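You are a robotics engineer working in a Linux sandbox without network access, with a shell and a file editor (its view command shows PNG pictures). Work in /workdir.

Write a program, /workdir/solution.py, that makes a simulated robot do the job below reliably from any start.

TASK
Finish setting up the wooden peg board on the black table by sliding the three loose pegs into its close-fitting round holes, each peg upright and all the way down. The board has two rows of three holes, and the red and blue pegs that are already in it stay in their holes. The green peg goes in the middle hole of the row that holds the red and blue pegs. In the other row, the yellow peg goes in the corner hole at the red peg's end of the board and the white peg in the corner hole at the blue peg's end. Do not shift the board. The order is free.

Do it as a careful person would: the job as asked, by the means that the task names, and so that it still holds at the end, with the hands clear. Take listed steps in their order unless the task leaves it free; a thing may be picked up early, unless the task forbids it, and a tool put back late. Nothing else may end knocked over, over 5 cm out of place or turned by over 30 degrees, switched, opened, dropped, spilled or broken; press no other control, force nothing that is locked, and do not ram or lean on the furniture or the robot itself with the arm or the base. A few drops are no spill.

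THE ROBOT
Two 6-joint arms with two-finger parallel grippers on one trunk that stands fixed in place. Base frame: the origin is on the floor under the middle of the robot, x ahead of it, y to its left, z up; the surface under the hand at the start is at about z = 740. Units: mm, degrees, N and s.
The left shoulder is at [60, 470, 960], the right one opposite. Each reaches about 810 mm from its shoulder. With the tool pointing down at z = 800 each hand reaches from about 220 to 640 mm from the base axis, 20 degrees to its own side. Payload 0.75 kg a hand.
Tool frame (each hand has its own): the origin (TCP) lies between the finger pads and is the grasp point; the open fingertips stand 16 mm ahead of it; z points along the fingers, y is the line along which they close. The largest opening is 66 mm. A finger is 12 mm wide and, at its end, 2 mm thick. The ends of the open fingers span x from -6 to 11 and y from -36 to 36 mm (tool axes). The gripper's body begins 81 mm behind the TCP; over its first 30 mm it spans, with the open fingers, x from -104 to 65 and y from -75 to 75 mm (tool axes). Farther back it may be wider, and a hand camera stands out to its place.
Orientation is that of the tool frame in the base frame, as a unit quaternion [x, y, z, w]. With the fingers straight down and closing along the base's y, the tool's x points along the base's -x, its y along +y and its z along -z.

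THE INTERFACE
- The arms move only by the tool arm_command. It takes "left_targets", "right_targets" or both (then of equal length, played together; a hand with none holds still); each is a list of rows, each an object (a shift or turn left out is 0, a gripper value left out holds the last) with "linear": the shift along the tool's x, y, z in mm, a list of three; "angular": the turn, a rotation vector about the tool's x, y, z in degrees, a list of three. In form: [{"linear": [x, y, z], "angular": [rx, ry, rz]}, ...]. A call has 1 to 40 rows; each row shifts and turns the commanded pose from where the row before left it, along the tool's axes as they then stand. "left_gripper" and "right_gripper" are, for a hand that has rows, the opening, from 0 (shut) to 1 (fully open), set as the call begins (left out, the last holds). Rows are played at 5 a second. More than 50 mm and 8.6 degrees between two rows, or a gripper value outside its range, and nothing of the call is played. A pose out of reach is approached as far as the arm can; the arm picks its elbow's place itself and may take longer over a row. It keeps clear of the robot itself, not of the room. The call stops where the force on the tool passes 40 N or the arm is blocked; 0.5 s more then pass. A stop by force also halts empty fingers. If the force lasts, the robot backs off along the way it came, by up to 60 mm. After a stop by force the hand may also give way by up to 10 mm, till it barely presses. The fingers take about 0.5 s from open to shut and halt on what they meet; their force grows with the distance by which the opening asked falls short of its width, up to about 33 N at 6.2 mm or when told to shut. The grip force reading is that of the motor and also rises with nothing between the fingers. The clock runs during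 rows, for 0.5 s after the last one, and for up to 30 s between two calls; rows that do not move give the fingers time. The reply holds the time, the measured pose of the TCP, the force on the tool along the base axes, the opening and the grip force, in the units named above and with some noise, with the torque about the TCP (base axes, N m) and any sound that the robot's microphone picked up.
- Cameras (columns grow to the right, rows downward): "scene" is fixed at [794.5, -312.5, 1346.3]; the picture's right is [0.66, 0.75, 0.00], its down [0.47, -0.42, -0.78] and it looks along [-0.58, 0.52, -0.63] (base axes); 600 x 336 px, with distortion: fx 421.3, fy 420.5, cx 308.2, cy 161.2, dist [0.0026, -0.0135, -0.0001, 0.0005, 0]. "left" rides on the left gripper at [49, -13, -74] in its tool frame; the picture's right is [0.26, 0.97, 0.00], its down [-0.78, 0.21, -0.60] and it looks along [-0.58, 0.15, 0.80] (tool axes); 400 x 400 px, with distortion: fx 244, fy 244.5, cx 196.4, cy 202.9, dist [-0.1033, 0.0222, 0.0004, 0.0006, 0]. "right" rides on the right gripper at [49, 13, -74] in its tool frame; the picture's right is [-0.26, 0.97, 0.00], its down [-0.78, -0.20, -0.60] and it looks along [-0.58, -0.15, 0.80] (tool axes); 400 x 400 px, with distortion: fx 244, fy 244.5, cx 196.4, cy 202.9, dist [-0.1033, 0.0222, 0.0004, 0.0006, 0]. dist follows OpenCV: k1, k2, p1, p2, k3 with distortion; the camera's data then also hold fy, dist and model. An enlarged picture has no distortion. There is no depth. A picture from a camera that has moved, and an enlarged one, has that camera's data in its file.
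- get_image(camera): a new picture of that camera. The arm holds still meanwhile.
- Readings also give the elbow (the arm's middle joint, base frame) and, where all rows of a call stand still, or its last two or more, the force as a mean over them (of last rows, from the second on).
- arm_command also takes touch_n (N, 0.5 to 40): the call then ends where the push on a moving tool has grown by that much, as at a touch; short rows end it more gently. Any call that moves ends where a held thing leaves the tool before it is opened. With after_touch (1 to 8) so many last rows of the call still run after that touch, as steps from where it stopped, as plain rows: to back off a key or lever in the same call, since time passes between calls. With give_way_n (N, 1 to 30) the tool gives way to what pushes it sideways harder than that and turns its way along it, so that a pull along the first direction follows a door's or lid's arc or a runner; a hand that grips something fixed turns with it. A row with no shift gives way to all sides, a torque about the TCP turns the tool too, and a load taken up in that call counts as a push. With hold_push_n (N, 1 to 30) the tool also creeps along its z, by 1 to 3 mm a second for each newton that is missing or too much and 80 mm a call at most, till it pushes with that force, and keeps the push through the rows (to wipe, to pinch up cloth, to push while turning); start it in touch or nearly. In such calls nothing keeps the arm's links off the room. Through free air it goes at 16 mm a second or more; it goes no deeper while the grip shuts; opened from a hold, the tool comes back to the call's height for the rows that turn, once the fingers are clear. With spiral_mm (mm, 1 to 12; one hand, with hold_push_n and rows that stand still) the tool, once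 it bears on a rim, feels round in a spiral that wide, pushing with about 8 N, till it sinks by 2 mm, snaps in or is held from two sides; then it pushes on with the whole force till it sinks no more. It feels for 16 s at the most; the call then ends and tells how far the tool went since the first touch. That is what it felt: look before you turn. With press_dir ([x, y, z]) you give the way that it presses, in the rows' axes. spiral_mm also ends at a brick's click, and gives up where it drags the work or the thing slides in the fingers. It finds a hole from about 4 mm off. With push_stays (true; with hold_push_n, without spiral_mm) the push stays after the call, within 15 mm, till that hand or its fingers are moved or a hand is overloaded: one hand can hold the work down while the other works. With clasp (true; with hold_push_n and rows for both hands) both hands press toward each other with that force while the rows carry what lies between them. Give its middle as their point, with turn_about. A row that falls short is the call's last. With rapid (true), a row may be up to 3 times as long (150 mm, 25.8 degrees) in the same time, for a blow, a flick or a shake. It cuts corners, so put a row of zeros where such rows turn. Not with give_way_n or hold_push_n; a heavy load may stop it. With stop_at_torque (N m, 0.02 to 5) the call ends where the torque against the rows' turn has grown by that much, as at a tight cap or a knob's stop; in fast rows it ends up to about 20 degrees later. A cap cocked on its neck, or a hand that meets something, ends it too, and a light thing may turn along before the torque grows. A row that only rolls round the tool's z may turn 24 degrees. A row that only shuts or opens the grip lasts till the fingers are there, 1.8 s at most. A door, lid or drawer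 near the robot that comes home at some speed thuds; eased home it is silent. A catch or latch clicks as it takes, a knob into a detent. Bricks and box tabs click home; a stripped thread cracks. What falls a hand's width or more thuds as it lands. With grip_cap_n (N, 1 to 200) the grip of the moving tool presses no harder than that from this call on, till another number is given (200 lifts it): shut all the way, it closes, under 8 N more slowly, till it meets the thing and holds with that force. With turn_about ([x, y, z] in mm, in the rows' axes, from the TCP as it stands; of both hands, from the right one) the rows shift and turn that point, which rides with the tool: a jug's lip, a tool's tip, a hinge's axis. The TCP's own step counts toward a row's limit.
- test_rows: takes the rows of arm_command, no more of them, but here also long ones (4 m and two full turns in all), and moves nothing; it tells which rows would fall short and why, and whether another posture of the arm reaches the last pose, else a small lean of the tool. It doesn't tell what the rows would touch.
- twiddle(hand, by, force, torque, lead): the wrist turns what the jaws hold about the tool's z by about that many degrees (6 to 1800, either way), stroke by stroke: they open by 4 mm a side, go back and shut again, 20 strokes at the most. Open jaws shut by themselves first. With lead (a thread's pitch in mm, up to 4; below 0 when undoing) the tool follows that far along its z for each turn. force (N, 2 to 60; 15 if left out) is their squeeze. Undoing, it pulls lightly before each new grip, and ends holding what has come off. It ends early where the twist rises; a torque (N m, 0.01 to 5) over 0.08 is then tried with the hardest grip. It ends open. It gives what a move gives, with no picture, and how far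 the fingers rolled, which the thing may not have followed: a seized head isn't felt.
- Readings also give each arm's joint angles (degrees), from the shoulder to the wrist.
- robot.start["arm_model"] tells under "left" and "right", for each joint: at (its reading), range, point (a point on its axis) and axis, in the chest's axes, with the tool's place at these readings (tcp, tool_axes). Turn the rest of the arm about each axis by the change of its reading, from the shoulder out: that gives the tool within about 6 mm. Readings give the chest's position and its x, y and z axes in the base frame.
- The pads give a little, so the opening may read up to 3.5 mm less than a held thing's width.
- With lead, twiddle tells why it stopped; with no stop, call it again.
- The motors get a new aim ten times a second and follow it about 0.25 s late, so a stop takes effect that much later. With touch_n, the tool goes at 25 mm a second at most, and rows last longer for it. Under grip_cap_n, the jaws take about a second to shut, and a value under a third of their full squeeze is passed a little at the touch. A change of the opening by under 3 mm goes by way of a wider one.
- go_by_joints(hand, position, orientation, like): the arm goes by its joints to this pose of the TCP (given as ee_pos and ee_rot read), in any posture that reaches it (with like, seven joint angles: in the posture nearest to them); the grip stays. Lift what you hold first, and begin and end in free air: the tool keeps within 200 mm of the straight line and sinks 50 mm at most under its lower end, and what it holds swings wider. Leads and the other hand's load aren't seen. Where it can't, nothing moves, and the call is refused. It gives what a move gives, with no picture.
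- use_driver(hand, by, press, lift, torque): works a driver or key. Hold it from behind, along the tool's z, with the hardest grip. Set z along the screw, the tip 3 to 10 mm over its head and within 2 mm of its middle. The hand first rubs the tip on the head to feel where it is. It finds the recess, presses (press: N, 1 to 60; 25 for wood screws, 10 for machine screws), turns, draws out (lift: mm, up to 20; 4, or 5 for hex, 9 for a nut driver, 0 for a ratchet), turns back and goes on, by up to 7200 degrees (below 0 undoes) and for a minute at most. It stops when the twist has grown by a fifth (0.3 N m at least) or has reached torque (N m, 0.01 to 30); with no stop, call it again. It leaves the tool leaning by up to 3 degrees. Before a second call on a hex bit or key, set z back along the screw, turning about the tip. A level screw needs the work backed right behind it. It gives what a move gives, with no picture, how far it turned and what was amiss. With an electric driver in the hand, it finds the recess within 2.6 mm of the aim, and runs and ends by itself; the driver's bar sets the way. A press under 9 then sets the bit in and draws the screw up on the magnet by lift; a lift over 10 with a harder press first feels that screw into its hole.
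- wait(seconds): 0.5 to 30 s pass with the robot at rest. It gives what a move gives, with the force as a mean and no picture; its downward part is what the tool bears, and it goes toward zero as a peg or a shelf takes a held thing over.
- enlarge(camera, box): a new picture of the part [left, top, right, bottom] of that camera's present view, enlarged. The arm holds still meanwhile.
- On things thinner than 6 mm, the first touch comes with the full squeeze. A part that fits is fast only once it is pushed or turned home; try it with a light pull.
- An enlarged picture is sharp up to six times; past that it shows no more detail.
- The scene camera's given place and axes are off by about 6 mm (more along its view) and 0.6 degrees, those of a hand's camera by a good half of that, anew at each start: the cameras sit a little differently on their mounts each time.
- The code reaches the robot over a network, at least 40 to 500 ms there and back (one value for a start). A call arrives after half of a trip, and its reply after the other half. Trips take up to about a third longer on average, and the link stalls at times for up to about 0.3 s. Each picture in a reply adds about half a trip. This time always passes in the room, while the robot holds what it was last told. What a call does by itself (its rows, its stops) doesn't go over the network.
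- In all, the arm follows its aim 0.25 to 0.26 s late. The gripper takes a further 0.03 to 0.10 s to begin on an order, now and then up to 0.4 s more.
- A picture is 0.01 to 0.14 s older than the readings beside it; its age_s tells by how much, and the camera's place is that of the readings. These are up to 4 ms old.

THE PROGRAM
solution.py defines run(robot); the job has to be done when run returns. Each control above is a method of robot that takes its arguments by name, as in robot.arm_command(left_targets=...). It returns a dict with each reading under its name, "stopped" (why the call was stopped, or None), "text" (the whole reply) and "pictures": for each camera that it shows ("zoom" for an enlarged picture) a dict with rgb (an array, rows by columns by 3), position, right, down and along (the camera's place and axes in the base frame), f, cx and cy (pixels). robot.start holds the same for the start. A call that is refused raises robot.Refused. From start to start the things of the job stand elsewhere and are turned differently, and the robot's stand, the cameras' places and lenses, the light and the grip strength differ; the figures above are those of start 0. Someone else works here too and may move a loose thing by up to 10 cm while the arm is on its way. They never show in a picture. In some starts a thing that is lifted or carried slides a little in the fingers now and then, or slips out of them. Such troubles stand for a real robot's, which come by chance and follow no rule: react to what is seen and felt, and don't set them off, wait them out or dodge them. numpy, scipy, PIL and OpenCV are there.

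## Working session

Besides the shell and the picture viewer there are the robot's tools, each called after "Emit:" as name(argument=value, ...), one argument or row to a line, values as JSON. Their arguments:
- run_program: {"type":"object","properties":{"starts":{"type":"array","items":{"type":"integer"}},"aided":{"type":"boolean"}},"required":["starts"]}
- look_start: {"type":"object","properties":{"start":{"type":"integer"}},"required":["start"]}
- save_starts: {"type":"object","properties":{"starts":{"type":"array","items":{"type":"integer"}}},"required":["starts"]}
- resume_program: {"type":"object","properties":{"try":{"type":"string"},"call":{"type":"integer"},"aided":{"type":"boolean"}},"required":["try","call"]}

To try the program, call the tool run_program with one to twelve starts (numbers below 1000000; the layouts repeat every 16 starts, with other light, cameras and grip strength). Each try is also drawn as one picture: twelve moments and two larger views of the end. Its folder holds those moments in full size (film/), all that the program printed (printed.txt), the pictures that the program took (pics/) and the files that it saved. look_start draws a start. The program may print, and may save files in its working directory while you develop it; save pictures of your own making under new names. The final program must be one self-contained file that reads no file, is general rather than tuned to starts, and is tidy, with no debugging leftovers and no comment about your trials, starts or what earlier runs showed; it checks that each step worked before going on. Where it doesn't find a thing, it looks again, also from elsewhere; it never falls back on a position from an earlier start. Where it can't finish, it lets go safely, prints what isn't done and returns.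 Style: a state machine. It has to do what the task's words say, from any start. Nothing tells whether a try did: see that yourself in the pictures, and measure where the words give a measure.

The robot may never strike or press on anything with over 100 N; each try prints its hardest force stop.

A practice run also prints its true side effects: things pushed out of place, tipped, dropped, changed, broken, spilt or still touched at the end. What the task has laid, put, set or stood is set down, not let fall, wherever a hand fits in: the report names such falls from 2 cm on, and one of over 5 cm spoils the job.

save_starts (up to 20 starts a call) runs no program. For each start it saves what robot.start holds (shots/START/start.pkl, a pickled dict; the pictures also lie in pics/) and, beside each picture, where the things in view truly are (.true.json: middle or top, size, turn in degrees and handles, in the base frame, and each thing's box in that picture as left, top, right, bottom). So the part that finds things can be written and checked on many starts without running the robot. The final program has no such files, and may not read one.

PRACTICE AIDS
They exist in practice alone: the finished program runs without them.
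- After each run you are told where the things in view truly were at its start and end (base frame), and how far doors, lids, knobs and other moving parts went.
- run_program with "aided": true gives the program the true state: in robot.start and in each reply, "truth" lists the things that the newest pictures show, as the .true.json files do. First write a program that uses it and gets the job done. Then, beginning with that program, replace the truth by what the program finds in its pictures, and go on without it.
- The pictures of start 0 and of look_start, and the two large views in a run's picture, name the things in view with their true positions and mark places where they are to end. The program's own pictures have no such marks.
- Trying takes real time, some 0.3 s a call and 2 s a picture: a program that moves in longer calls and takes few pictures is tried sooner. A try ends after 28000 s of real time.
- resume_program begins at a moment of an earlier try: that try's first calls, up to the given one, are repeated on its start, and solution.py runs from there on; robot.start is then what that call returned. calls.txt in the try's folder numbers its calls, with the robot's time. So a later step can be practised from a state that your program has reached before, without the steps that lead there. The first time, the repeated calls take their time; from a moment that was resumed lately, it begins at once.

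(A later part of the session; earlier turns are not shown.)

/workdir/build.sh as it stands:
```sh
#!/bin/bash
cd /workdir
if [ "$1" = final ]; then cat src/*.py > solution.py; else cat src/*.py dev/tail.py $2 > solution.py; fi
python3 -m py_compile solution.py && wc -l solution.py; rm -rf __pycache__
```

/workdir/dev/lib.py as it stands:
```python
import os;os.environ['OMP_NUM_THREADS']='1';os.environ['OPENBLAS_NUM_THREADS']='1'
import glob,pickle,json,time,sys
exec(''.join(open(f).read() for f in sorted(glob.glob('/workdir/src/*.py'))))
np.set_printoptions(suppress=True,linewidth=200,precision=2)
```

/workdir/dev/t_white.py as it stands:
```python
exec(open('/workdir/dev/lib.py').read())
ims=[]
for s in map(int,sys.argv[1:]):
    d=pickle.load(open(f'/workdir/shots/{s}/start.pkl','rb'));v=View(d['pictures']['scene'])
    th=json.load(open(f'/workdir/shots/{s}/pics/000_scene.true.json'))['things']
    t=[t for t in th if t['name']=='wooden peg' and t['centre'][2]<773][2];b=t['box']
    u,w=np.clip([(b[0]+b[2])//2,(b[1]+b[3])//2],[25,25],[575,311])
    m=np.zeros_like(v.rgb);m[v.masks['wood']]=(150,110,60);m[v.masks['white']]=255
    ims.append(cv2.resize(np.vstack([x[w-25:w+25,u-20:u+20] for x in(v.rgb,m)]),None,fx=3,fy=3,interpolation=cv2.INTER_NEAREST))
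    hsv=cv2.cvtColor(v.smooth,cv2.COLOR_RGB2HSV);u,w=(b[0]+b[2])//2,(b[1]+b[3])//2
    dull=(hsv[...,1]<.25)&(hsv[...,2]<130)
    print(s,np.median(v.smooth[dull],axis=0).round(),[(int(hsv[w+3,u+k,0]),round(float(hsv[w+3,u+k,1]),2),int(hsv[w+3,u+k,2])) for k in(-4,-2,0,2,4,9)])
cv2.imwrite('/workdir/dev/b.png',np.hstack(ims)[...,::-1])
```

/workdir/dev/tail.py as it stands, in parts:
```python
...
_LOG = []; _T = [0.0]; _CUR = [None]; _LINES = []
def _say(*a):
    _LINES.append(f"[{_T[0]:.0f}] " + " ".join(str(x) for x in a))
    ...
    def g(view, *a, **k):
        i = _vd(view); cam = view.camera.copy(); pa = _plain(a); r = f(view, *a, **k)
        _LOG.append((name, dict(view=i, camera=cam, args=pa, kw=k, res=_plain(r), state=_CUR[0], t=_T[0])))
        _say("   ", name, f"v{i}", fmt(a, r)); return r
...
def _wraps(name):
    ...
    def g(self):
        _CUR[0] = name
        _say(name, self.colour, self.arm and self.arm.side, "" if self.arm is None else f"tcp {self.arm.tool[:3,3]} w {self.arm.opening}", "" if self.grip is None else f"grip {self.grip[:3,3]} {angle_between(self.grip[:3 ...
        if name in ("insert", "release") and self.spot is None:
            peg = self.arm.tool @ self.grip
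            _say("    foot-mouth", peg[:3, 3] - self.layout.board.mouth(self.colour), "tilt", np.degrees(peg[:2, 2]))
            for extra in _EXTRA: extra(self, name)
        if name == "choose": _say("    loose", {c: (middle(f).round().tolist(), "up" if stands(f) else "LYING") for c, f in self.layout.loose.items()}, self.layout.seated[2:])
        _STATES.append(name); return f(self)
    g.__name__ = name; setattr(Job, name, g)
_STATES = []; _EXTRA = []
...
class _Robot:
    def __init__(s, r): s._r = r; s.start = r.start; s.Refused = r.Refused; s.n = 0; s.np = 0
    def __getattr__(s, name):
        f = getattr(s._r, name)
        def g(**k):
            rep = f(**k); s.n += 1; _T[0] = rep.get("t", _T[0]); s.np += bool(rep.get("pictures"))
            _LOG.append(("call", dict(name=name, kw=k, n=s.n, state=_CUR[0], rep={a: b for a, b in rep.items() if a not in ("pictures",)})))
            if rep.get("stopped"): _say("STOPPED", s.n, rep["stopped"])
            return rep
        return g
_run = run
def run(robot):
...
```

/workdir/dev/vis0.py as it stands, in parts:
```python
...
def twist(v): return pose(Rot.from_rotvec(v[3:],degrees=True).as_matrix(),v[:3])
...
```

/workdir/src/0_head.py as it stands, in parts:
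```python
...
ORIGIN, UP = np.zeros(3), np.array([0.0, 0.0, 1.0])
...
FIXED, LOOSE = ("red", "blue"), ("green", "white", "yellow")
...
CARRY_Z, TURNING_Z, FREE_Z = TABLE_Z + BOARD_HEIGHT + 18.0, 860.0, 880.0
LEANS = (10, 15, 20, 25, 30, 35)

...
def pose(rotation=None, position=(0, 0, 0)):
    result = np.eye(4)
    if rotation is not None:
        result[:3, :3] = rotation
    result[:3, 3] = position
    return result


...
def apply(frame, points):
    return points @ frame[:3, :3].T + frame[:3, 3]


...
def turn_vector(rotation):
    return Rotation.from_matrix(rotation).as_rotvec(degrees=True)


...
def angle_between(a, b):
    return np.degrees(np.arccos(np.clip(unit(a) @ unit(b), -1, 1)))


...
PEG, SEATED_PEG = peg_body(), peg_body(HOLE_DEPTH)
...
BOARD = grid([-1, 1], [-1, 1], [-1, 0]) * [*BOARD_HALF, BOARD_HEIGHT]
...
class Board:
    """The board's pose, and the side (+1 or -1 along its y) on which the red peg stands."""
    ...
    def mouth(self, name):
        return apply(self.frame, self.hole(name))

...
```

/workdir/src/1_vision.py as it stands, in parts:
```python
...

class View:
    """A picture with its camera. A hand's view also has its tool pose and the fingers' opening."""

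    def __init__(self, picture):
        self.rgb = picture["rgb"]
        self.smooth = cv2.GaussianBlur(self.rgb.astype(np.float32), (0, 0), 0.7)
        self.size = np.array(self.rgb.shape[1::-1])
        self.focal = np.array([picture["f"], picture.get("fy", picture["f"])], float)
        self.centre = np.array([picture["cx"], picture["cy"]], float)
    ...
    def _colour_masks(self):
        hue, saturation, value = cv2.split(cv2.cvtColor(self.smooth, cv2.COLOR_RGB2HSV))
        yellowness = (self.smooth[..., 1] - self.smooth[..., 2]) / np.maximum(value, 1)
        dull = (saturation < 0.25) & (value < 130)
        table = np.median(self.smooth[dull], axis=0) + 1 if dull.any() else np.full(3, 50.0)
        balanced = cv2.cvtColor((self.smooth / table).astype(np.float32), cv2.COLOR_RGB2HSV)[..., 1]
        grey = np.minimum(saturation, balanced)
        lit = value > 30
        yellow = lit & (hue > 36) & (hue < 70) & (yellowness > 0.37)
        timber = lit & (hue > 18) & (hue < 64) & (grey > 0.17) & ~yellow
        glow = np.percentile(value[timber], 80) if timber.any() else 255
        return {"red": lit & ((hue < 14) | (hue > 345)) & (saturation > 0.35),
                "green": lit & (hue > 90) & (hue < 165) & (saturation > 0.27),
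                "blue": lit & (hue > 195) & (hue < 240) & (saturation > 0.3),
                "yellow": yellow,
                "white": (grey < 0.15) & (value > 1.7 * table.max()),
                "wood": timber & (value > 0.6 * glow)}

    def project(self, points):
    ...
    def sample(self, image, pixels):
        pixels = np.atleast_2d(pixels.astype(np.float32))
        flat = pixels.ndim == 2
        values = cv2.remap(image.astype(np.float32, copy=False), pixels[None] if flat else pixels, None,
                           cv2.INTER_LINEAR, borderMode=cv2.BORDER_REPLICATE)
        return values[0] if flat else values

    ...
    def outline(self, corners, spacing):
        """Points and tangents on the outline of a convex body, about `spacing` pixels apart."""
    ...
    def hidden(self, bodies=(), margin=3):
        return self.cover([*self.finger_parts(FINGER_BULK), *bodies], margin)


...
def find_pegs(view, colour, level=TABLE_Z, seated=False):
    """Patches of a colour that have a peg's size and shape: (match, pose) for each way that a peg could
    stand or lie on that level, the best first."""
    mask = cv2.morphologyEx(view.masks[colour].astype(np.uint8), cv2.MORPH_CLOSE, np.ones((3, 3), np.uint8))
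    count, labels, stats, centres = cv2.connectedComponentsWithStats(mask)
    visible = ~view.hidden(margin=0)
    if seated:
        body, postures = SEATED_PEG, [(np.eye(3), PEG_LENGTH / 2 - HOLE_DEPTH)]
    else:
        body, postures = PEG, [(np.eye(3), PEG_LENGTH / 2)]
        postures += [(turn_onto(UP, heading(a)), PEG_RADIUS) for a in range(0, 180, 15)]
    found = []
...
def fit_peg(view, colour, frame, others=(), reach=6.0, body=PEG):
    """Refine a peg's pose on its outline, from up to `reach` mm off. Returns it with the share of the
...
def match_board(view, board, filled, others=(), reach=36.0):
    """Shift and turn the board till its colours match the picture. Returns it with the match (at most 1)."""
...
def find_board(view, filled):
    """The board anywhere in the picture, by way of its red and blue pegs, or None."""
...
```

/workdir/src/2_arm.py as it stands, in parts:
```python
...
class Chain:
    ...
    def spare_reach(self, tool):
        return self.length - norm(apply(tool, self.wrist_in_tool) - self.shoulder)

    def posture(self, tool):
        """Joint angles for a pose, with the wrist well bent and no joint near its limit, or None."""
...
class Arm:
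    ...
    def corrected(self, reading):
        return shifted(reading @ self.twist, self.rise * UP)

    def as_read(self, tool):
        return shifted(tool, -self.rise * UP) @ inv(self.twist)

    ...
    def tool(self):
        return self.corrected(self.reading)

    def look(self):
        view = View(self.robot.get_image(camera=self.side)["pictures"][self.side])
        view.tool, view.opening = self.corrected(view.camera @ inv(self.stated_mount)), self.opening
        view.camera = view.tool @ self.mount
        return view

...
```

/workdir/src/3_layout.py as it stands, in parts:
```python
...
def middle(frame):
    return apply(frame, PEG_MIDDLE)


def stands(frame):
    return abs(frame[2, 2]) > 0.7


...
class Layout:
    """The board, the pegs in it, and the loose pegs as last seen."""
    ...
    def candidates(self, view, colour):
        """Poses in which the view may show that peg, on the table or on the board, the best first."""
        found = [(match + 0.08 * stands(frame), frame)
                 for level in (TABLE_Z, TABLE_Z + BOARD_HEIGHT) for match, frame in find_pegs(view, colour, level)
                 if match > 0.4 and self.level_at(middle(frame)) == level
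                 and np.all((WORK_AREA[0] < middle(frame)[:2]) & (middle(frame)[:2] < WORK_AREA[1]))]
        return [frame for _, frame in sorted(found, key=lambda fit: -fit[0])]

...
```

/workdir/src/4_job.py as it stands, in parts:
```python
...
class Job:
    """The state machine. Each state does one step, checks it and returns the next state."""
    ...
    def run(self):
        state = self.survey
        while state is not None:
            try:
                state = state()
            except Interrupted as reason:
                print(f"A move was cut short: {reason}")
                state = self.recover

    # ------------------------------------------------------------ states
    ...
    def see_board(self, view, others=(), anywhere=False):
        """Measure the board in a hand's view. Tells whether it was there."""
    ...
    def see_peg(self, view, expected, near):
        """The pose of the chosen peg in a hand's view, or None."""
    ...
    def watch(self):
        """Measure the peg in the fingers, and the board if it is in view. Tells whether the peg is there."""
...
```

View /workdir/dev/b.png

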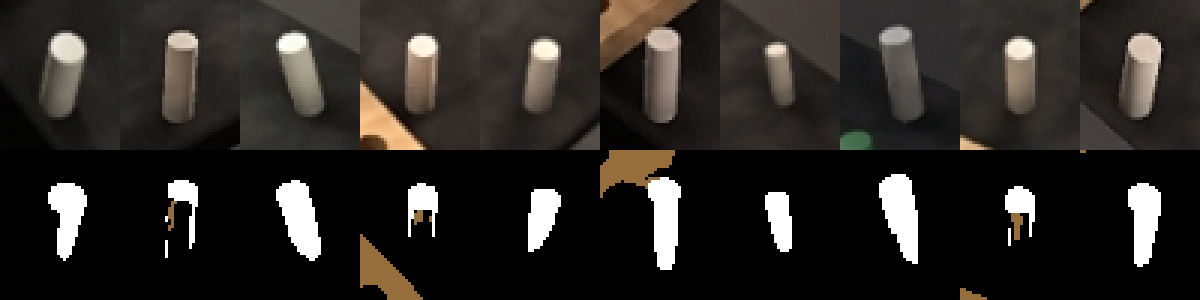

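```bash
cd /workdir && python3 - <<'EOF'
p='/workdir/src/1_vision.py';s=open(p).read()
s=s.replace('''        timber = lit & (hue > 18) & (hue < 64) & (grey > 0.17) & ~yellow
''','''        pale = grey < np.interp(value, [150, 235], [0.3, 0.16])
        ground = np.maximum(cv2.morphologyEx(value * pale, cv2.MORPH_OPEN, np.ones((71, 71), np.uint8)), table.max())
        timber = lit & (hue > 18) & (hue < 64) & ~pale & ~yellow
''')
s=s.replace('''                "white": (grey < 0.15) & (value > 1.7 * table.max()),
''','''                "white": cv2.morphologyEx(np.uint8(pale & (value > 1.45 * ground)), cv2.MORPH_OPEN, SPECK) > 0,
''')
s=s.replace("cv2.MORPH_CLOSE, np.ones((3, 3), np.uint8))","cv2.MORPH_CLOSE, SPECK)")
s=s.replace('''class View:''','''SPECK = np.ones((3, 3), np.uint8)


class View:''',1)
open(p,'w').write(s)
p='/workdir/src/3_layout.py';s=open(p).read()
s=s.replace("match + 0.08 * stands(frame)","match + 0.2 * stands(frame)")
open(p,'w').write(s)
EOF
cat > dev/t_scene.py <<'EOF'
exec(open('/workdir/dev/lib.py').read())
for s in sorted(int(x.split('/')[-1]) for x in glob.glob('/workdir/shots/*')):
    d=pickle.load(open(f'/workdir/shots/{s}/start.pkl','rb'));t0=time.time()
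    th=json.load(open(f'/workdir/shots/{s}/pics/000_scene.true.json'))['things']
    pegs=np.array([t['centre'] for t in th if t['name']=='wooden peg']);B=np.array([t['centre'] for t in th if t['name']=='peg board'][0])
    v=View(d['pictures']['scene']);L=Layout();b=L.board=find_board(v,FIXED)
    if b is None: print(s,'NO BOARD');continue
    e=b.frame[:2,3]-B[:2];out=f'{s:2d} m{match_board(v,b,FIXED,reach=4)[1]:.2f}';bad=0
    for c in LOOSE:
        f=L.candidates(v,c)
        if not f: out+=f' | {c} NONE';bad=1;continue
        m=middle(f[0]);ee=norm(pegs[:,:2]-m[:2]+e,axis=1).min()
        iou=max(x[0] for x in find_pegs(v,c) if norm(middle(x[1])-m)<20)
        far=sum(norm(middle(x)-m)>60 for x in f)
        out+=f' | {c[0]} {iou:.2f} e{ee:.0f} {"up" if stands(f[0]) else "LY"} o{far}'
        bad|=ee>12 or not stands(f[0]) or far>0 or iou<.7
    if bad:print(out)
EOF
python3 dev/t_scene.py; python3 dev/t_white.py 1 2 4 5 6 7 20 22 30 31 >/dev/null
```

```text
 1 m0.88 | g 0.83 e3 up o0 | w 0.67 e6 up o0 | y 0.91 e3 up o0
 3 m0.88 | g 0.88 e4 up o0 | w 0.92 e3 up o12 | y 0.90 e2 up o7
 7 m0.88 | g 0.96 e5 up o0 | w 0.75 e7 up o1 | y 0.80 e7 up o0
 8 m0.87 | g 0.87 e7 up o0 | w 0.90 e4 up o5 | y 0.87 e6 up o0
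10 m0.89 | g 0.94 e4 up o0 | w 0.91 e5 up o13 | y 0.83 e3 up o0
11 m0.88 | g 0.94 e1 up o0 | w 0.90 e3 up o5 | y 0.84 e6 up o0
12 m0.89 | g 0.77 e2 up o0 | white NONE | y 0.89 e0 up o0
15 m0.87 | g 0.91 e3 up o0 | w 0.75 e5 up o6 | y 0.95 e1 up o0
16 m0.89 | g 0.92 e2 up o0 | w 0.91 e4 up o5 | y 0.89 e5 up o0
19 m0.86 | g 0.70 e10 up o0 | w 0.83 e9 up o9 | y 0.94 e0 up o0
21 m0.88 | g 0.92 e1 up o0 | w 0.84 e3 up o17 | y 0.88 e3 up o0
23 m0.88 | g 0.91 e1 up o0 | w 0.72 e8 up o2 | y 0.91 e3 up o0
28 m0.88 | g 0.93 e3 up o0 | w 0.84 e6 up o10 | y 0.94 e2 up o0
29 m0.87 | g 0.88 e2 up o0 | w 0.92 e3 up o6 | y 0.88 e2 up o0
31 m0.89 | g 0.91 e5 up o0 | w 0.72 e6 up o5 | y 0.88 e2 up o0
32 m0.87 | g 0.93 e3 up o0 | w 0.94 e4 up o6 | y 0.74 e4 up o0
33 m0.88 | g 0.83 e5 up o0 | w 0.90 e5 up o3 | y 0.95 e2 up o0
35 m0.88 | g 0.83 e9 up o0 | w 0.92 e1 up o9 | y 0.85 e4 up o0
```

View /workdir/dev/b.png

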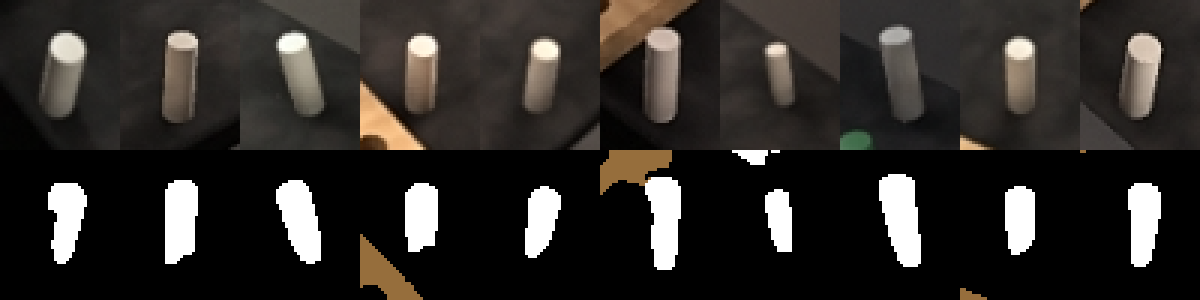

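```bash
cd /workdir && ./build.sh
```

```text
1246 solution.py
```

Emit:
run_program(
  starts=[0],
)

```text
start 0: the program did not end by itself; ended at 38671 s after 37193 calls; force stops 0; side effects: peg green was dropped, not set down; picture: runs/005_start0/film.png
truly, at the start (base frame, mm): wooden peg middle [518.0, -67.0, 770.0], turned -159.0 degrees; back middle hole top [448.0, 50.0, 746.0], turned -90.0 degrees; wooden peg middle [444.0, 180.0, 770.0], turned -90.0 degrees; front left hole top [400.0, 98.0, 746.0], turned -90.0 degrees; wooden peg middle [416.0, -88.0, 770.0], turned 5.0 degrees; front right hole top [400.0, 2.0, 746.0], turned -90.0 degrees; wooden peg middle [448.0, 2.0, 776.0], turned -90.0 degrees; peg board middle [424.0, 50.0, 753.0], turned -90.0 degrees; wooden peg middle [448.0, 98.0, 776.0], turned -90.0 degrees; tumbler middle [595.0, 130.0, 786.0], turned -90.0 degrees
truly, at the end (base frame, mm): wooden peg middle [388.0, -58.0, 750.0], turned 99.0 degrees; back middle hole top [448.0, 50.0, 746.0], turned -90.0 degrees; wooden peg middle [444.0, 180.0, 770.0], turned -90.0 degrees; front left hole top [400.0, 98.0, 746.0], turned -90.0 degrees; wooden peg middle [416.0, -88.0, 770.0], turned 5.0 degrees; front right hole top [400.0, 2.0, 746.0], turned -90.0 degrees; wooden peg middle [448.0, 2.0, 776.0], turned -90.0 degrees; peg board middle [424.0, 50.0, 753.0], turned -90.0 degrees; wooden peg middle [448.0, 98.0, 776.0], turned -90.0 degrees; tumbler middle [595.0, 130.0, 786.0], turned -90.0 degrees; spare ball middle [690.0, 493.0, 775.0], turned -90.0 degrees; spare ball middle [684.0, 566.0, 775.0], turned -90.0 degrees; lid middle [730.0, 130.0, 900.0], turned -60.0 degrees
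truly, parts that move: second target rod turns from 0 (shut) to 8 (open) degrees: 0 at the start, 0 to 0 on the way, 0 at the end; first target rod turns from 0 (shut) to 8 (open) degrees: -0 at the start, -0 to -0 on the way, -0 at the end
: row 1 steps farther than a row can; nothing moved
A move was cut short: row 1 steps farther than a row can; nothing moved
A move was cut short: row 1 steps farther than a row can; nothing moved
A move was cut short: row 1 steps farther than a row can; nothing moved
A move was cut short: row 1 steps farther than a row can; nothing moved
A move was cut short: row 1 steps farther than a row can; nothing moved
A move was cut short: row 1 steps farther than a row can; nothing moved
A move was cut short: row 1 steps farther than a row can; nothing moved
A move was cut short: row 1 steps farther than a row can; nothing moved
A move was cut short: row 1 steps farther than a row can; nothing moved
A move was cut short: row 1 steps farther than a row can; nothing moved
A move was cut short: row 1 steps farther than a row can; nothing moved
A move was cut short: row 1 steps farther than a row can; nothing moved
A move was cut short: row 1 steps farther than a row can; nothing moved
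A move was cut short: row 1 steps farther than a row can; nothing moved
A move was cut short: row 1 steps farther than a row can; nothing moved
A move was cut short: row 1 steps farther than a row can; nothing moved
A move was cut short: row 1 steps farther than a row can; nothing moved
A move was cut short: row 1 steps farther than a row can; nothing moved
A move was cut short: row 1 steps farther than a row can; nothing moved
A move was cut short: row 1 steps farther than a row can; nothing moved
A move was cut short: row 1 steps farther than a row can; nothing moved
A move was cut short: row 1 steps farther than a row can; nothing moved
A move was cut short: row 1 steps farther than a row can; nothing moved
A move was cut short: row 1 steps farther than a row can; nothing moved
A move was cut short: row 1 steps farther than a row can; nothing moved
A move was cut short: row 1 steps farther than a row can; nothing moved
A move was cut short: row 1 steps farther than a row can; nothing moved
A move was cut short: row 1 steps farther than a row can; nothing moved
A move was cut short: row 1 steps farther than a row can; nothing moved
A move was cut short: row 1 steps farther than a row can; nothing moved
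A move was cut short: row 1 steps farther than a row can; nothing moved
A move was cut short: row 1 steps farther than a row can; nothing moved
A move was cut short: row 1 steps farther than a row can; nothing moved
A move was cut short: row 1 steps farther than a row can; nothing moved
```

```bash
cd /workdir; ls runs/005_start0 runs/005_start0/pics | head -60; head -c 6000 runs/005_start0/calls.txt | cut -c1-110 | head -70; head -5 runs/005_start0/printed.txt
```

```text
runs/005_start0:
calls.txt
film
film.png
pics
printed.txt
solution.py

runs/005_start0/pics:
000_left.json
000_left.png
000_right.json
000_right.png
000_scene.json
000_scene.png
004_scene.json
004_scene.png
007_left.json
007_left.png
008_scene.json
008_scene.png
012_right.json
012_right.png
014_scene.json
014_scene.png
019_right.json
019_right.png
021_right.json
021_right.png
026_right.json
026_right.png
032_right.json
032_right.png
036_right.json
036_right.png
038_right.json
038_right.png
041_right.json
041_right.png
047_right.json
047_right.png
060_right.json
060_right.png
073_right.json
073_right.png
083_right.json
083_right.png
097_right.json
097_right.png
111_right.json
111_right.png
125_right.json
125_right.png
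138_right.json
138_right.png
152_right.json
152_right.png
1 5.6 s arm_command
2 9.6 s arm_command
3 9.9 s get_image
4 15.2 s arm_command
5 15.5 s get_image
6 16.2 s get_image
7 21.9 s arm_command
8 27.0 s arm_command
9 27.3 s get_image
10 28.0 s get_image
11 31.1 s arm_command
12 34.3 s arm_command
13 35.5 s arm_command
14 35.8 s get_image
15 38.1 s arm_command
16 38.4 s get_image
17 40.6 s arm_command
18 41.8 s arm_command
19 43.0 s arm_command
20 43.2 s get_image
21 45.3 s arm_command
22 46.4 s arm_command
23 47.6 s arm_command
24 49.4 s arm_command
25 49.7 s get_image
26 52.5 s arm_command
27 53.7 s arm_command
28 54.0 s get_image
29 56.1 s arm_command
30 56.3 s get_image
31 58.4 s arm_command
32 58.7 s get_image
33 60.4 s arm_command
34 61.6 s arm_command
35 62.8 s arm_command
36 64.0 s arm_command
37 64.3 s get_image
38 66.0 s arm_command
39 67.2 s arm_command
40 68.4 s arm_command
41 69.6 s arm_command
42 70.8 s arm_command
43 72.0 s arm_command
44 73.2 s arm_command
45 74.4 s arm_command
46 75.6 s arm_command
47 76.8 s arm_command
48 77.0 s get_image
49 78.5 s arm_command
50 79.7 s arm_command
51 80.9 s arm_command
52 82.1 s arm_command
53 83.3 s arm_command
54 84.5 s arm_command
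55 85.7 s arm_command
56 86.8 s arm_command
57 88.0 s arm_command
58 89.2 s arm_command
59 89.5 s get_image
60 91.4 s arm_command
61 92.6 s arm_command
62 93.8 s arm_command
63 95.0 s arm_command
64 96.2 s arm_command
65 97.3 s arm_command
66 99.0 s arm_command
67 99.3 s get_image
68 101.6 s arm_command
69 102.8 s arm_command
70 104.0 s arm_command
A move was cut short: row 1 steps farther than a row can; nothing moved
A move was cut short: row 1 steps farther than a row can; nothing moved
A move was cut short: row 1 steps farther than a row can; nothing moved
A move was cut short: row 1 steps farther than a row can; nothing moved
A move was cut short: row 1 steps farther than a row can; nothing moved
```

```bash
cd /workdir && python3 - <<'EOF'
p='/workdir/dev/tail.py';s=open(p).read()
s=s.replace('''        def g(**k):
            rep = f(**k); s.n += 1;''','''        def g(**k):
            s.n += 1
            if s.n > 700 or _tm.time() - s.t0 > 700: raise RuntimeError("DEV LIMIT")
            try: rep = f(**k)
            except s.Refused as e:
                _say("REFUSED", s.n, e); _LOG.append(("refused", dict(kw=k))); raise
            ''').replace("             _T[0] = rep","            _T[0] = rep")
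s=s.replace("s.n = 0; s.np = 0","s.n = 0; s.np = 0; s.t0 = _tm.time()")
s=s.replace('''        _STATES.append(name); return f(self)''','''        if len(_STATES) > 250: raise RuntimeError("DEV STATE LIMIT")
        _STATES.append(name); return f(self)''')
open(p,'w').write(s)
p='/workdir/src/4_job.py';s=open(p).read()
s=s.replace('''        state = self.survey
        while state is not None:
            try:
                state = state()
            except Interrupted as reason:
                print(f"A move was cut short: {reason}")
                state = self.recover
''','''        state, mishaps = self.survey, 0
        for _ in range(MOST_STATES):
            try:
                state = state()
            except Interrupted as reason:
                print(f"A move was cut short: {reason}")
                state, mishaps = self.recover, mishaps + 1
            if state is None or mishaps > MOST_MISHAPS:
                break
''')
open(p,'w').write(s)
p='/workdir/src/0_head.py';s=open(p).read()
s=s.replace("LEANS = (","MOST_STATES, MOST_MISHAPS = 240, 12\nLEANS = (")
open(p,'w').write(s)
EOF
sed -n '/class _Robot/,/^_run/p' dev/tail.py; ls runs/005_start0/pics/*.png | wc -l; sed -n '70,200p' runs/005_start0/calls.txt | awk '{printf "%s:%s%s ", $1,$2,substr($4,1,1)}'; 
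python3 -c "
import cv2,numpy as np,glob
fs=sorted(glob.glob('runs/005_start0/pics/*_right.png'))[1:21]
ims=[cv2.putText(cv2.resize(cv2.imread(f),(300,300)),f.split('/')[-1][:3],(2,290),0,.6,(0,255,255),1) for f in fs];ims+=[ims[0]*0]*(20-len(ims))
cv2.imwrite('dev/b.png',np.vstack([np.hstack(ims[i:i+5]) for i in range(0,20,5)]))"
```

```text
class _Robot:
    def __init__(s, r): s._r = r; s.start = r.start; s.Refused = r.Refused; s.n = 0; s.np = 0; s.t0 = _tm.time()
    def __getattr__(s, name):
        f = getattr(s._r, name)
        def g(**k):
            s.n += 1
            if s.n > 700 or _tm.time() - s.t0 > 700: raise RuntimeError("DEV LIMIT")
            try: rep = f(**k)
            except s.Refused as e:
                _say("REFUSED", s.n, e); _LOG.append(("refused", dict(kw=k))); raise
            _T[0] = rep.get("t", _T[0]); s.np += bool(rep.get("pictures"))
            _LOG.append(("call", dict(name=name, kw=k, n=s.n, state=_CUR[0], rep={a: b for a, b in rep.items() if a not in ("pictures",)})))
            if rep.get("stopped"): _say("STOPPED", s.n, rep["stopped"])
            return rep
        return g
_run = run
24
70:104.0a 71:105.2a 72:106.3a 73:107.5a 74:108.7a 75:109.9a 76:111.1a 77:112.3a 78:113.5a 79:113.8g 80:116.5a 81:117.6a 82:118.8a 83:120.0a 84:121.2a 85:122.2a 86:123.2a 87:124.2a 88:125.1a 89:126.1a 90:127.1a 91:127.4g 92:128.9a 93:130.0a 94:131.0a 95:132.0a 96:133.0a 97:133.9a 98:134.9a 99:135.9a 100:136.9a 101:137.9a 102:138.9a 103:139.2g 104:140.4a 105:141.4a 106:142.4a 107:143.4a 108:144.4a 109:145.4a 110:146.4a 111:147.4a 112:148.4a 113:149.6a 114:150.8a 115:151.1g 116:153.9a 117:155.1a 118:156.3a 119:157.5a 120:158.7a 121:159.9a 122:161.1a 123:162.0a 124:163.0a 125:164.0a 126:165.0a 127:165.3g 128:167.2a 129:168.4a 130:169.6a 131:170.7a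 132:171.9a 133:173.7a 134:175.8a 135:177.8a 136:179.8a 137:181.8a 138:183.8a 139:185.8a 140:187.8a 141:189.9a 142:191.9a 143:193.9a 144:196.0a 145:198.2a 146:200.2a 147:202.2a 148:204.3a 149:206.3a 150:208.3a 151:210.3a 152:212.3a 153:214.3a 154:216.3a 155:218.4a 156:220.4a 157:222.4a 158:224.5a 159:226.6a 160:228.6a 161:230.7a 162:232.8a 163:234.8a 164:236.8a 165:238.9a 166:240.9a 167:242.9a 168:245.0a 169:247.0a 170:249.1a 171:251.2a 172:253.2a 173:255.3a 174:257.3a 175:259.3a 176:261.3a 177:263.4a 178:265.4a 179:267.5a 180:269.5a 181:271.5a 182:273.5a 183:275.6a 184:277.7a 185:279.7a 186:281.8a 187:283.9a 188:286.0a 189:288.0a 190:290.0a 191:292.1a 192:294.1a 193:296.2a 194:298.3a 195:300.4a 196:302.4a 197:304.5a 198:306.5a 199:308.5a 200:310.6a 
```

View /workdir/dev/b.png

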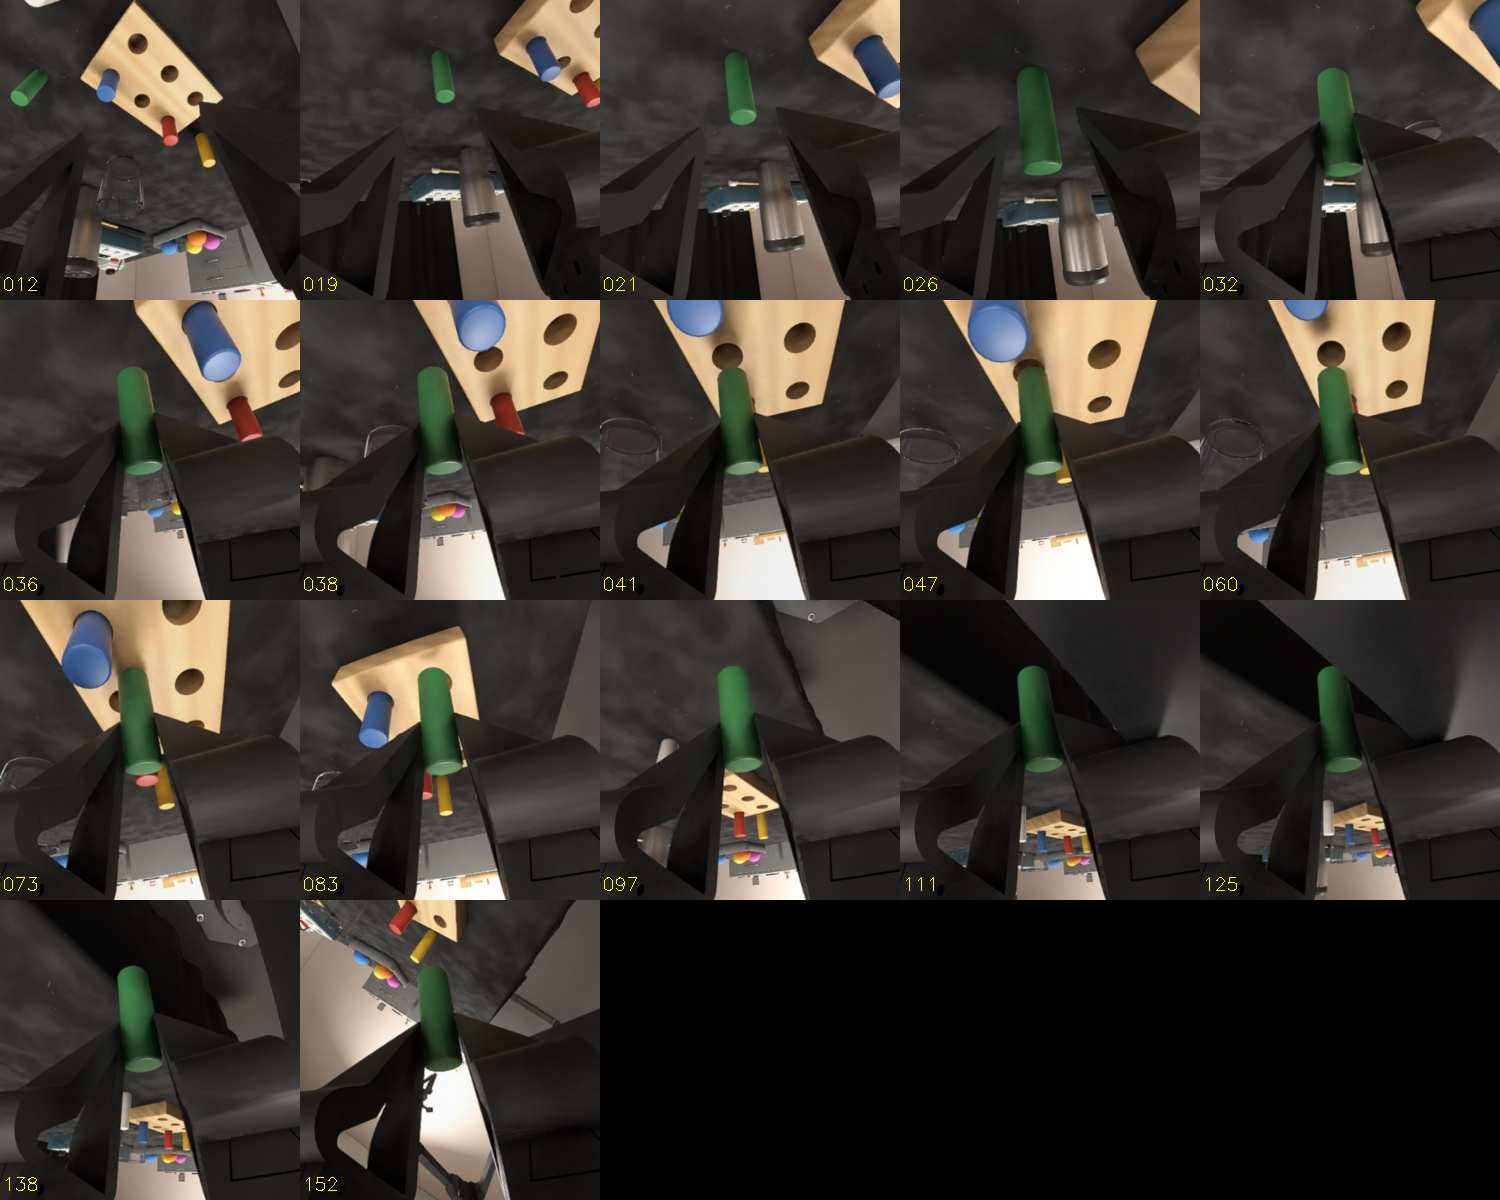

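```bash
cd /workdir && cat > dev/rp0.py <<'EOF'
exec(open('/workdir/dev/lib.py').read())
class R:
    start=pickle.load(open('shots/0/start.pkl','rb'))
    def get_image(s,camera):
        j=json.load(open(s.f+'.json'));j={k:(np.array(v) if isinstance(v,list) else v) for k,v in j.items()};j['rgb']=cv2.imread(s.f+'.png')[...,::-1].copy();return {'pictures':{camera:j}}
r=R();j=Job(r);a=j.arm=j.arms[1];j.colour='green'
print(a.mount[:3,3],a.stated_mount[:3,3])
j.layout.board=Board(pose(position=[424,50,766]),1)
for f in sorted(glob.glob('runs/005_start0/pics/*_right.png'))[1:14]:
    r.f=f[:-4];n=int(f.split('/')[-1][:3]);a.opening=66 if n<15 else 42 if n<30 else 17
    v=a.look();t=a.as_read(v.tool)
    print(n,'tcp',t[:3,3],'z',t[:3,2],'spare %.0f'%a.chain.spare_reach(t),a.chain.posture(t))
    if n<15: print(j.see_board(v,anywhere=True),j.layout.board.frame[:3,3],turn_vector(a.twist[:3,:3]),a.rise)
    elif n<30:
        fr=j.see_peg(v,pose(position=[518,-67,740]),n>20);print('  peg',fr[:3,3]);j.grip=inv(v.tool)@fr
    else:
        ok=j.watch();print('  ',j.grip[:3,3],'lean %.1f'%angle_between(j.grip[:3,2],-UP),j.board_seen,j.layout.board.frame[:3,3],turn_vector(a.twist[:3,:3]),round(a.rise,1),'foot-mouth',(a.corrected(t)@j.grip)[:3,3]-j.layout.board.mouth('green'),np.degrees((a.corrected(t)@j.grip)[:2,2]))
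EOF
timeout 300 python3 dev/rp0.py
```

```text
[ 48.16  16.35 -72.88] [ 49.09  12.26 -74.04]
12 tcp [400.41  11.71 907.98] z [ 0.11  0.13 -0.99] spare 31 [55.06 45.84 48.26 -0.88 76.14  0.59]
True [423.82  49.94 766.  ] [ 0.96  0.43 -0.17] 2.8578900979025548
19 tcp [ 471.42 -106.19  882.54] z [ 0.38  0.33 -0.87] spare 147 [41.5  26.54 92.68  0.03 30.73  1.81]
  peg [517.88 -69.39 744.12]
21 tcp [496.66 -85.67 835.33] z [ 0.38  0.34 -0.86] spare 123 [41.23 36.39 85.53  0.92 27.67  0.44]
  peg [518.3  -68.61 743.22]
26 tcp [516.11 -69.52 788.59] z [ 0.37  0.34 -0.86] spare 100 [40.99 45.69 77.9   2.18 26.14 -1.79]
  peg [518.45 -68.23 742.4 ]
32 tcp [517.55 -69.92 833.47] z [ 0.37  0.34 -0.86] spare 96 [40.78 41.19 76.72  2.31 31.98 -2.1 ]
   [20.82 -0.63 43.41] lean 26.7 False [423.82  49.94 766.  ] [ 0.96  0.43 -0.17] 2.9 foot-mouth [  72.71 -117.04   22.31] [-3.07 -1.09]
36 tcp [494.    -3.71 831.08] z [ 0.2   0.44 -0.88] spare 57 [ 43.85  49.13  61.38  15.11  43.52 -28.83]
   [21.39 -0.5  44.47] lean 27.5 True [425.91  53.85 766.  ] [ 0.92  0.67 -0.15] -0.3 foot-mouth [ 45.53 -54.75  15.47] [-1.13 -0.11]
38 tcp [481.77  29.43 832.44] z [ 0.1   0.46 -0.88] spare 32 [ 45.37  55.46  48.56  18.6   53.08 -38.44]
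   [21.46 -0.53 44.48] lean 27.8 True [424.13  52.93 766.  ] [ 1.19  0.58 -0.29] 0.4 foot-mouth [ 34.63 -20.84  17.5 ] [-0.95  0.31]
41 tcp [446.69  51.5  832.53] z [-0.03  0.48 -0.88] spare 25 [ 47.44  57.83  43.91  23.23  59.75 -49.77]
   [19.37 -1.93 49.74] lean 17.2 True [422.92  51.69 766.  ] [ 1.    0.48 -0.19] 0.6 foot-mouth [ 0.73  7.06 14.03] [ -3.84 -11.15]
47 tcp [446.23  49.11 820.38] z [-0.04  0.47 -0.88] spare 26 [ 47.21  58.56  44.82  23.97  58.85 -51.69]
   [19.37 -1.93 49.74] lean 17.2 True [423.04  51.67 766.  ] [ 0.98  0.54 -0.18] 0.3 foot-mouth [-0.08  4.6   1.62] [ -3.52 -11.06]
60 tcp [449.51  53.98 845.2 ] z [-0.05  0.38 -0.93] spare 1 None
   [19.32 -2.05 51.3 ] lean 18.6 True [422.8   52.66 766.  ] [ 0.86  0.48 -0.14] 0.6 foot-mouth [ 2.65  3.15 24.96] [-1.65 -3.31]
73 tcp [437.1   40.35 817.6 ] z [-0.07  0.31 -0.95] spare 9 [ 49.03  64.45  30.99  15.11  73.92 -41.  ]
   [19.32 -2.05 51.3 ] lean 18.6 True [422.35  50.95 766.  ] [ 0.53  0.61 -0.02] 1.0 foot-mouth [-11.27 -12.84  -2.12] [0.36 1.1 ]
83 tcp [401.45  -5.44 832.41] z [-0.04  0.3  -0.95] spare 67 [ 49.2   45.23  65.48  15.39  58.61 -44.53]
   [19.04 -2.11 51.82] lean 18.9 False [422.35  50.95 766.  ] [ 0.53  0.61 -0.02] 1.0 foot-mouth [-45.73 -58.78  12.28] [-0.64  2.01]
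97 tcp [ 305.47 -120.7   818.3 ] z [ 0.09  0.29 -0.95] spare 233 [ 52.05  19.97 115.29  12.88  28.75 -28.12]
   [19.56 -1.96 51.8 ] lean 16.1 True [433.32  43.83 766.  ] [ 0.75  0.13 -0.1 ] 0.2 foot-mouth [-151.2  -166.68   -2.84] [-4.91 -0.41]
```

```bash
cd /workdir && cat >> dev/lib.py <<'EOF'
def overlay(v,pts_list,box,k=4,gain=1.0,gamma=1.0):
    l,t,r,b=box;im=(255*np.clip(v.rgb[t:b,l:r]/255.*gain,0,1)**gamma).astype(np.uint8);im=cv2.resize(im,None,fx=k,fy=k,interpolation=cv2.INTER_CUBIC)
    for pts,col in pts_list:
        for p in v.project(pts): cv2.circle(im,tuple(np.round(((p-[l,t]+.5)*k-.5)*8).astype(int)),7,col,-1,cv2.LINE_AA,3)
    return im
def save(ims,cols=99,f='/workdir/dev/b.png'):
    ims=list(ims);cols=min(cols,len(ims));ims+=[ims[0]*0]*(-len(ims)%cols)
    cv2.imwrite(f,np.vstack([np.hstack(ims[i:i+cols]) for i in range(0,len(ims),cols)])[...,::-1])
EOF
cat > dev/rp1.py <<'EOF'
exec(open('dev/rp0.py').read().split('for f in')[0])
ims=[]
for n in (12,26,32,38,41):
    r.f=f'runs/005_start0/pics/{n:03d}_right';a.opening=66 if n<15 else 42 if n<30 else 17
    v=a.look()
    if n<15: j.see_board(v,anywhere=True);continue
    if n<30: fr=j.see_peg(v,pose(position=[518,-67,740]),True);j.grip=inv(v.tool)@fr
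    g0=j.grip;fr,ag=fit_peg(v,'green',v.tool@j.grip,reach=3);print(n,ag,(inv(v.tool)@fr)[:3,3]);j.grip=inv(v.tool)@fr
    pts=v.outline(apply(fr,PEG),4)[0];h=v.sample(v.hidden(),v.project(pts))>.5
    ims.append(overlay(v,[(pts[~h],(255,0,255)),(pts[h],(0,200,255))],(135,55,225,250),4,1.3,.7))
save(ims)
EOF
timeout 300 python3 dev/rp1.py
```

```text
[ 48.16  16.35 -72.88] [ 49.09  12.26 -74.04]
26 0.9226519337016574 [21.61 -0.52 44.13]
32 1.0 [20.81 -0.64 43.42]
38 0.5943396226415094 [21.45 -0.52 44.46]
41 0.5333333333333333 [19.37 -1.91 49.68]
```

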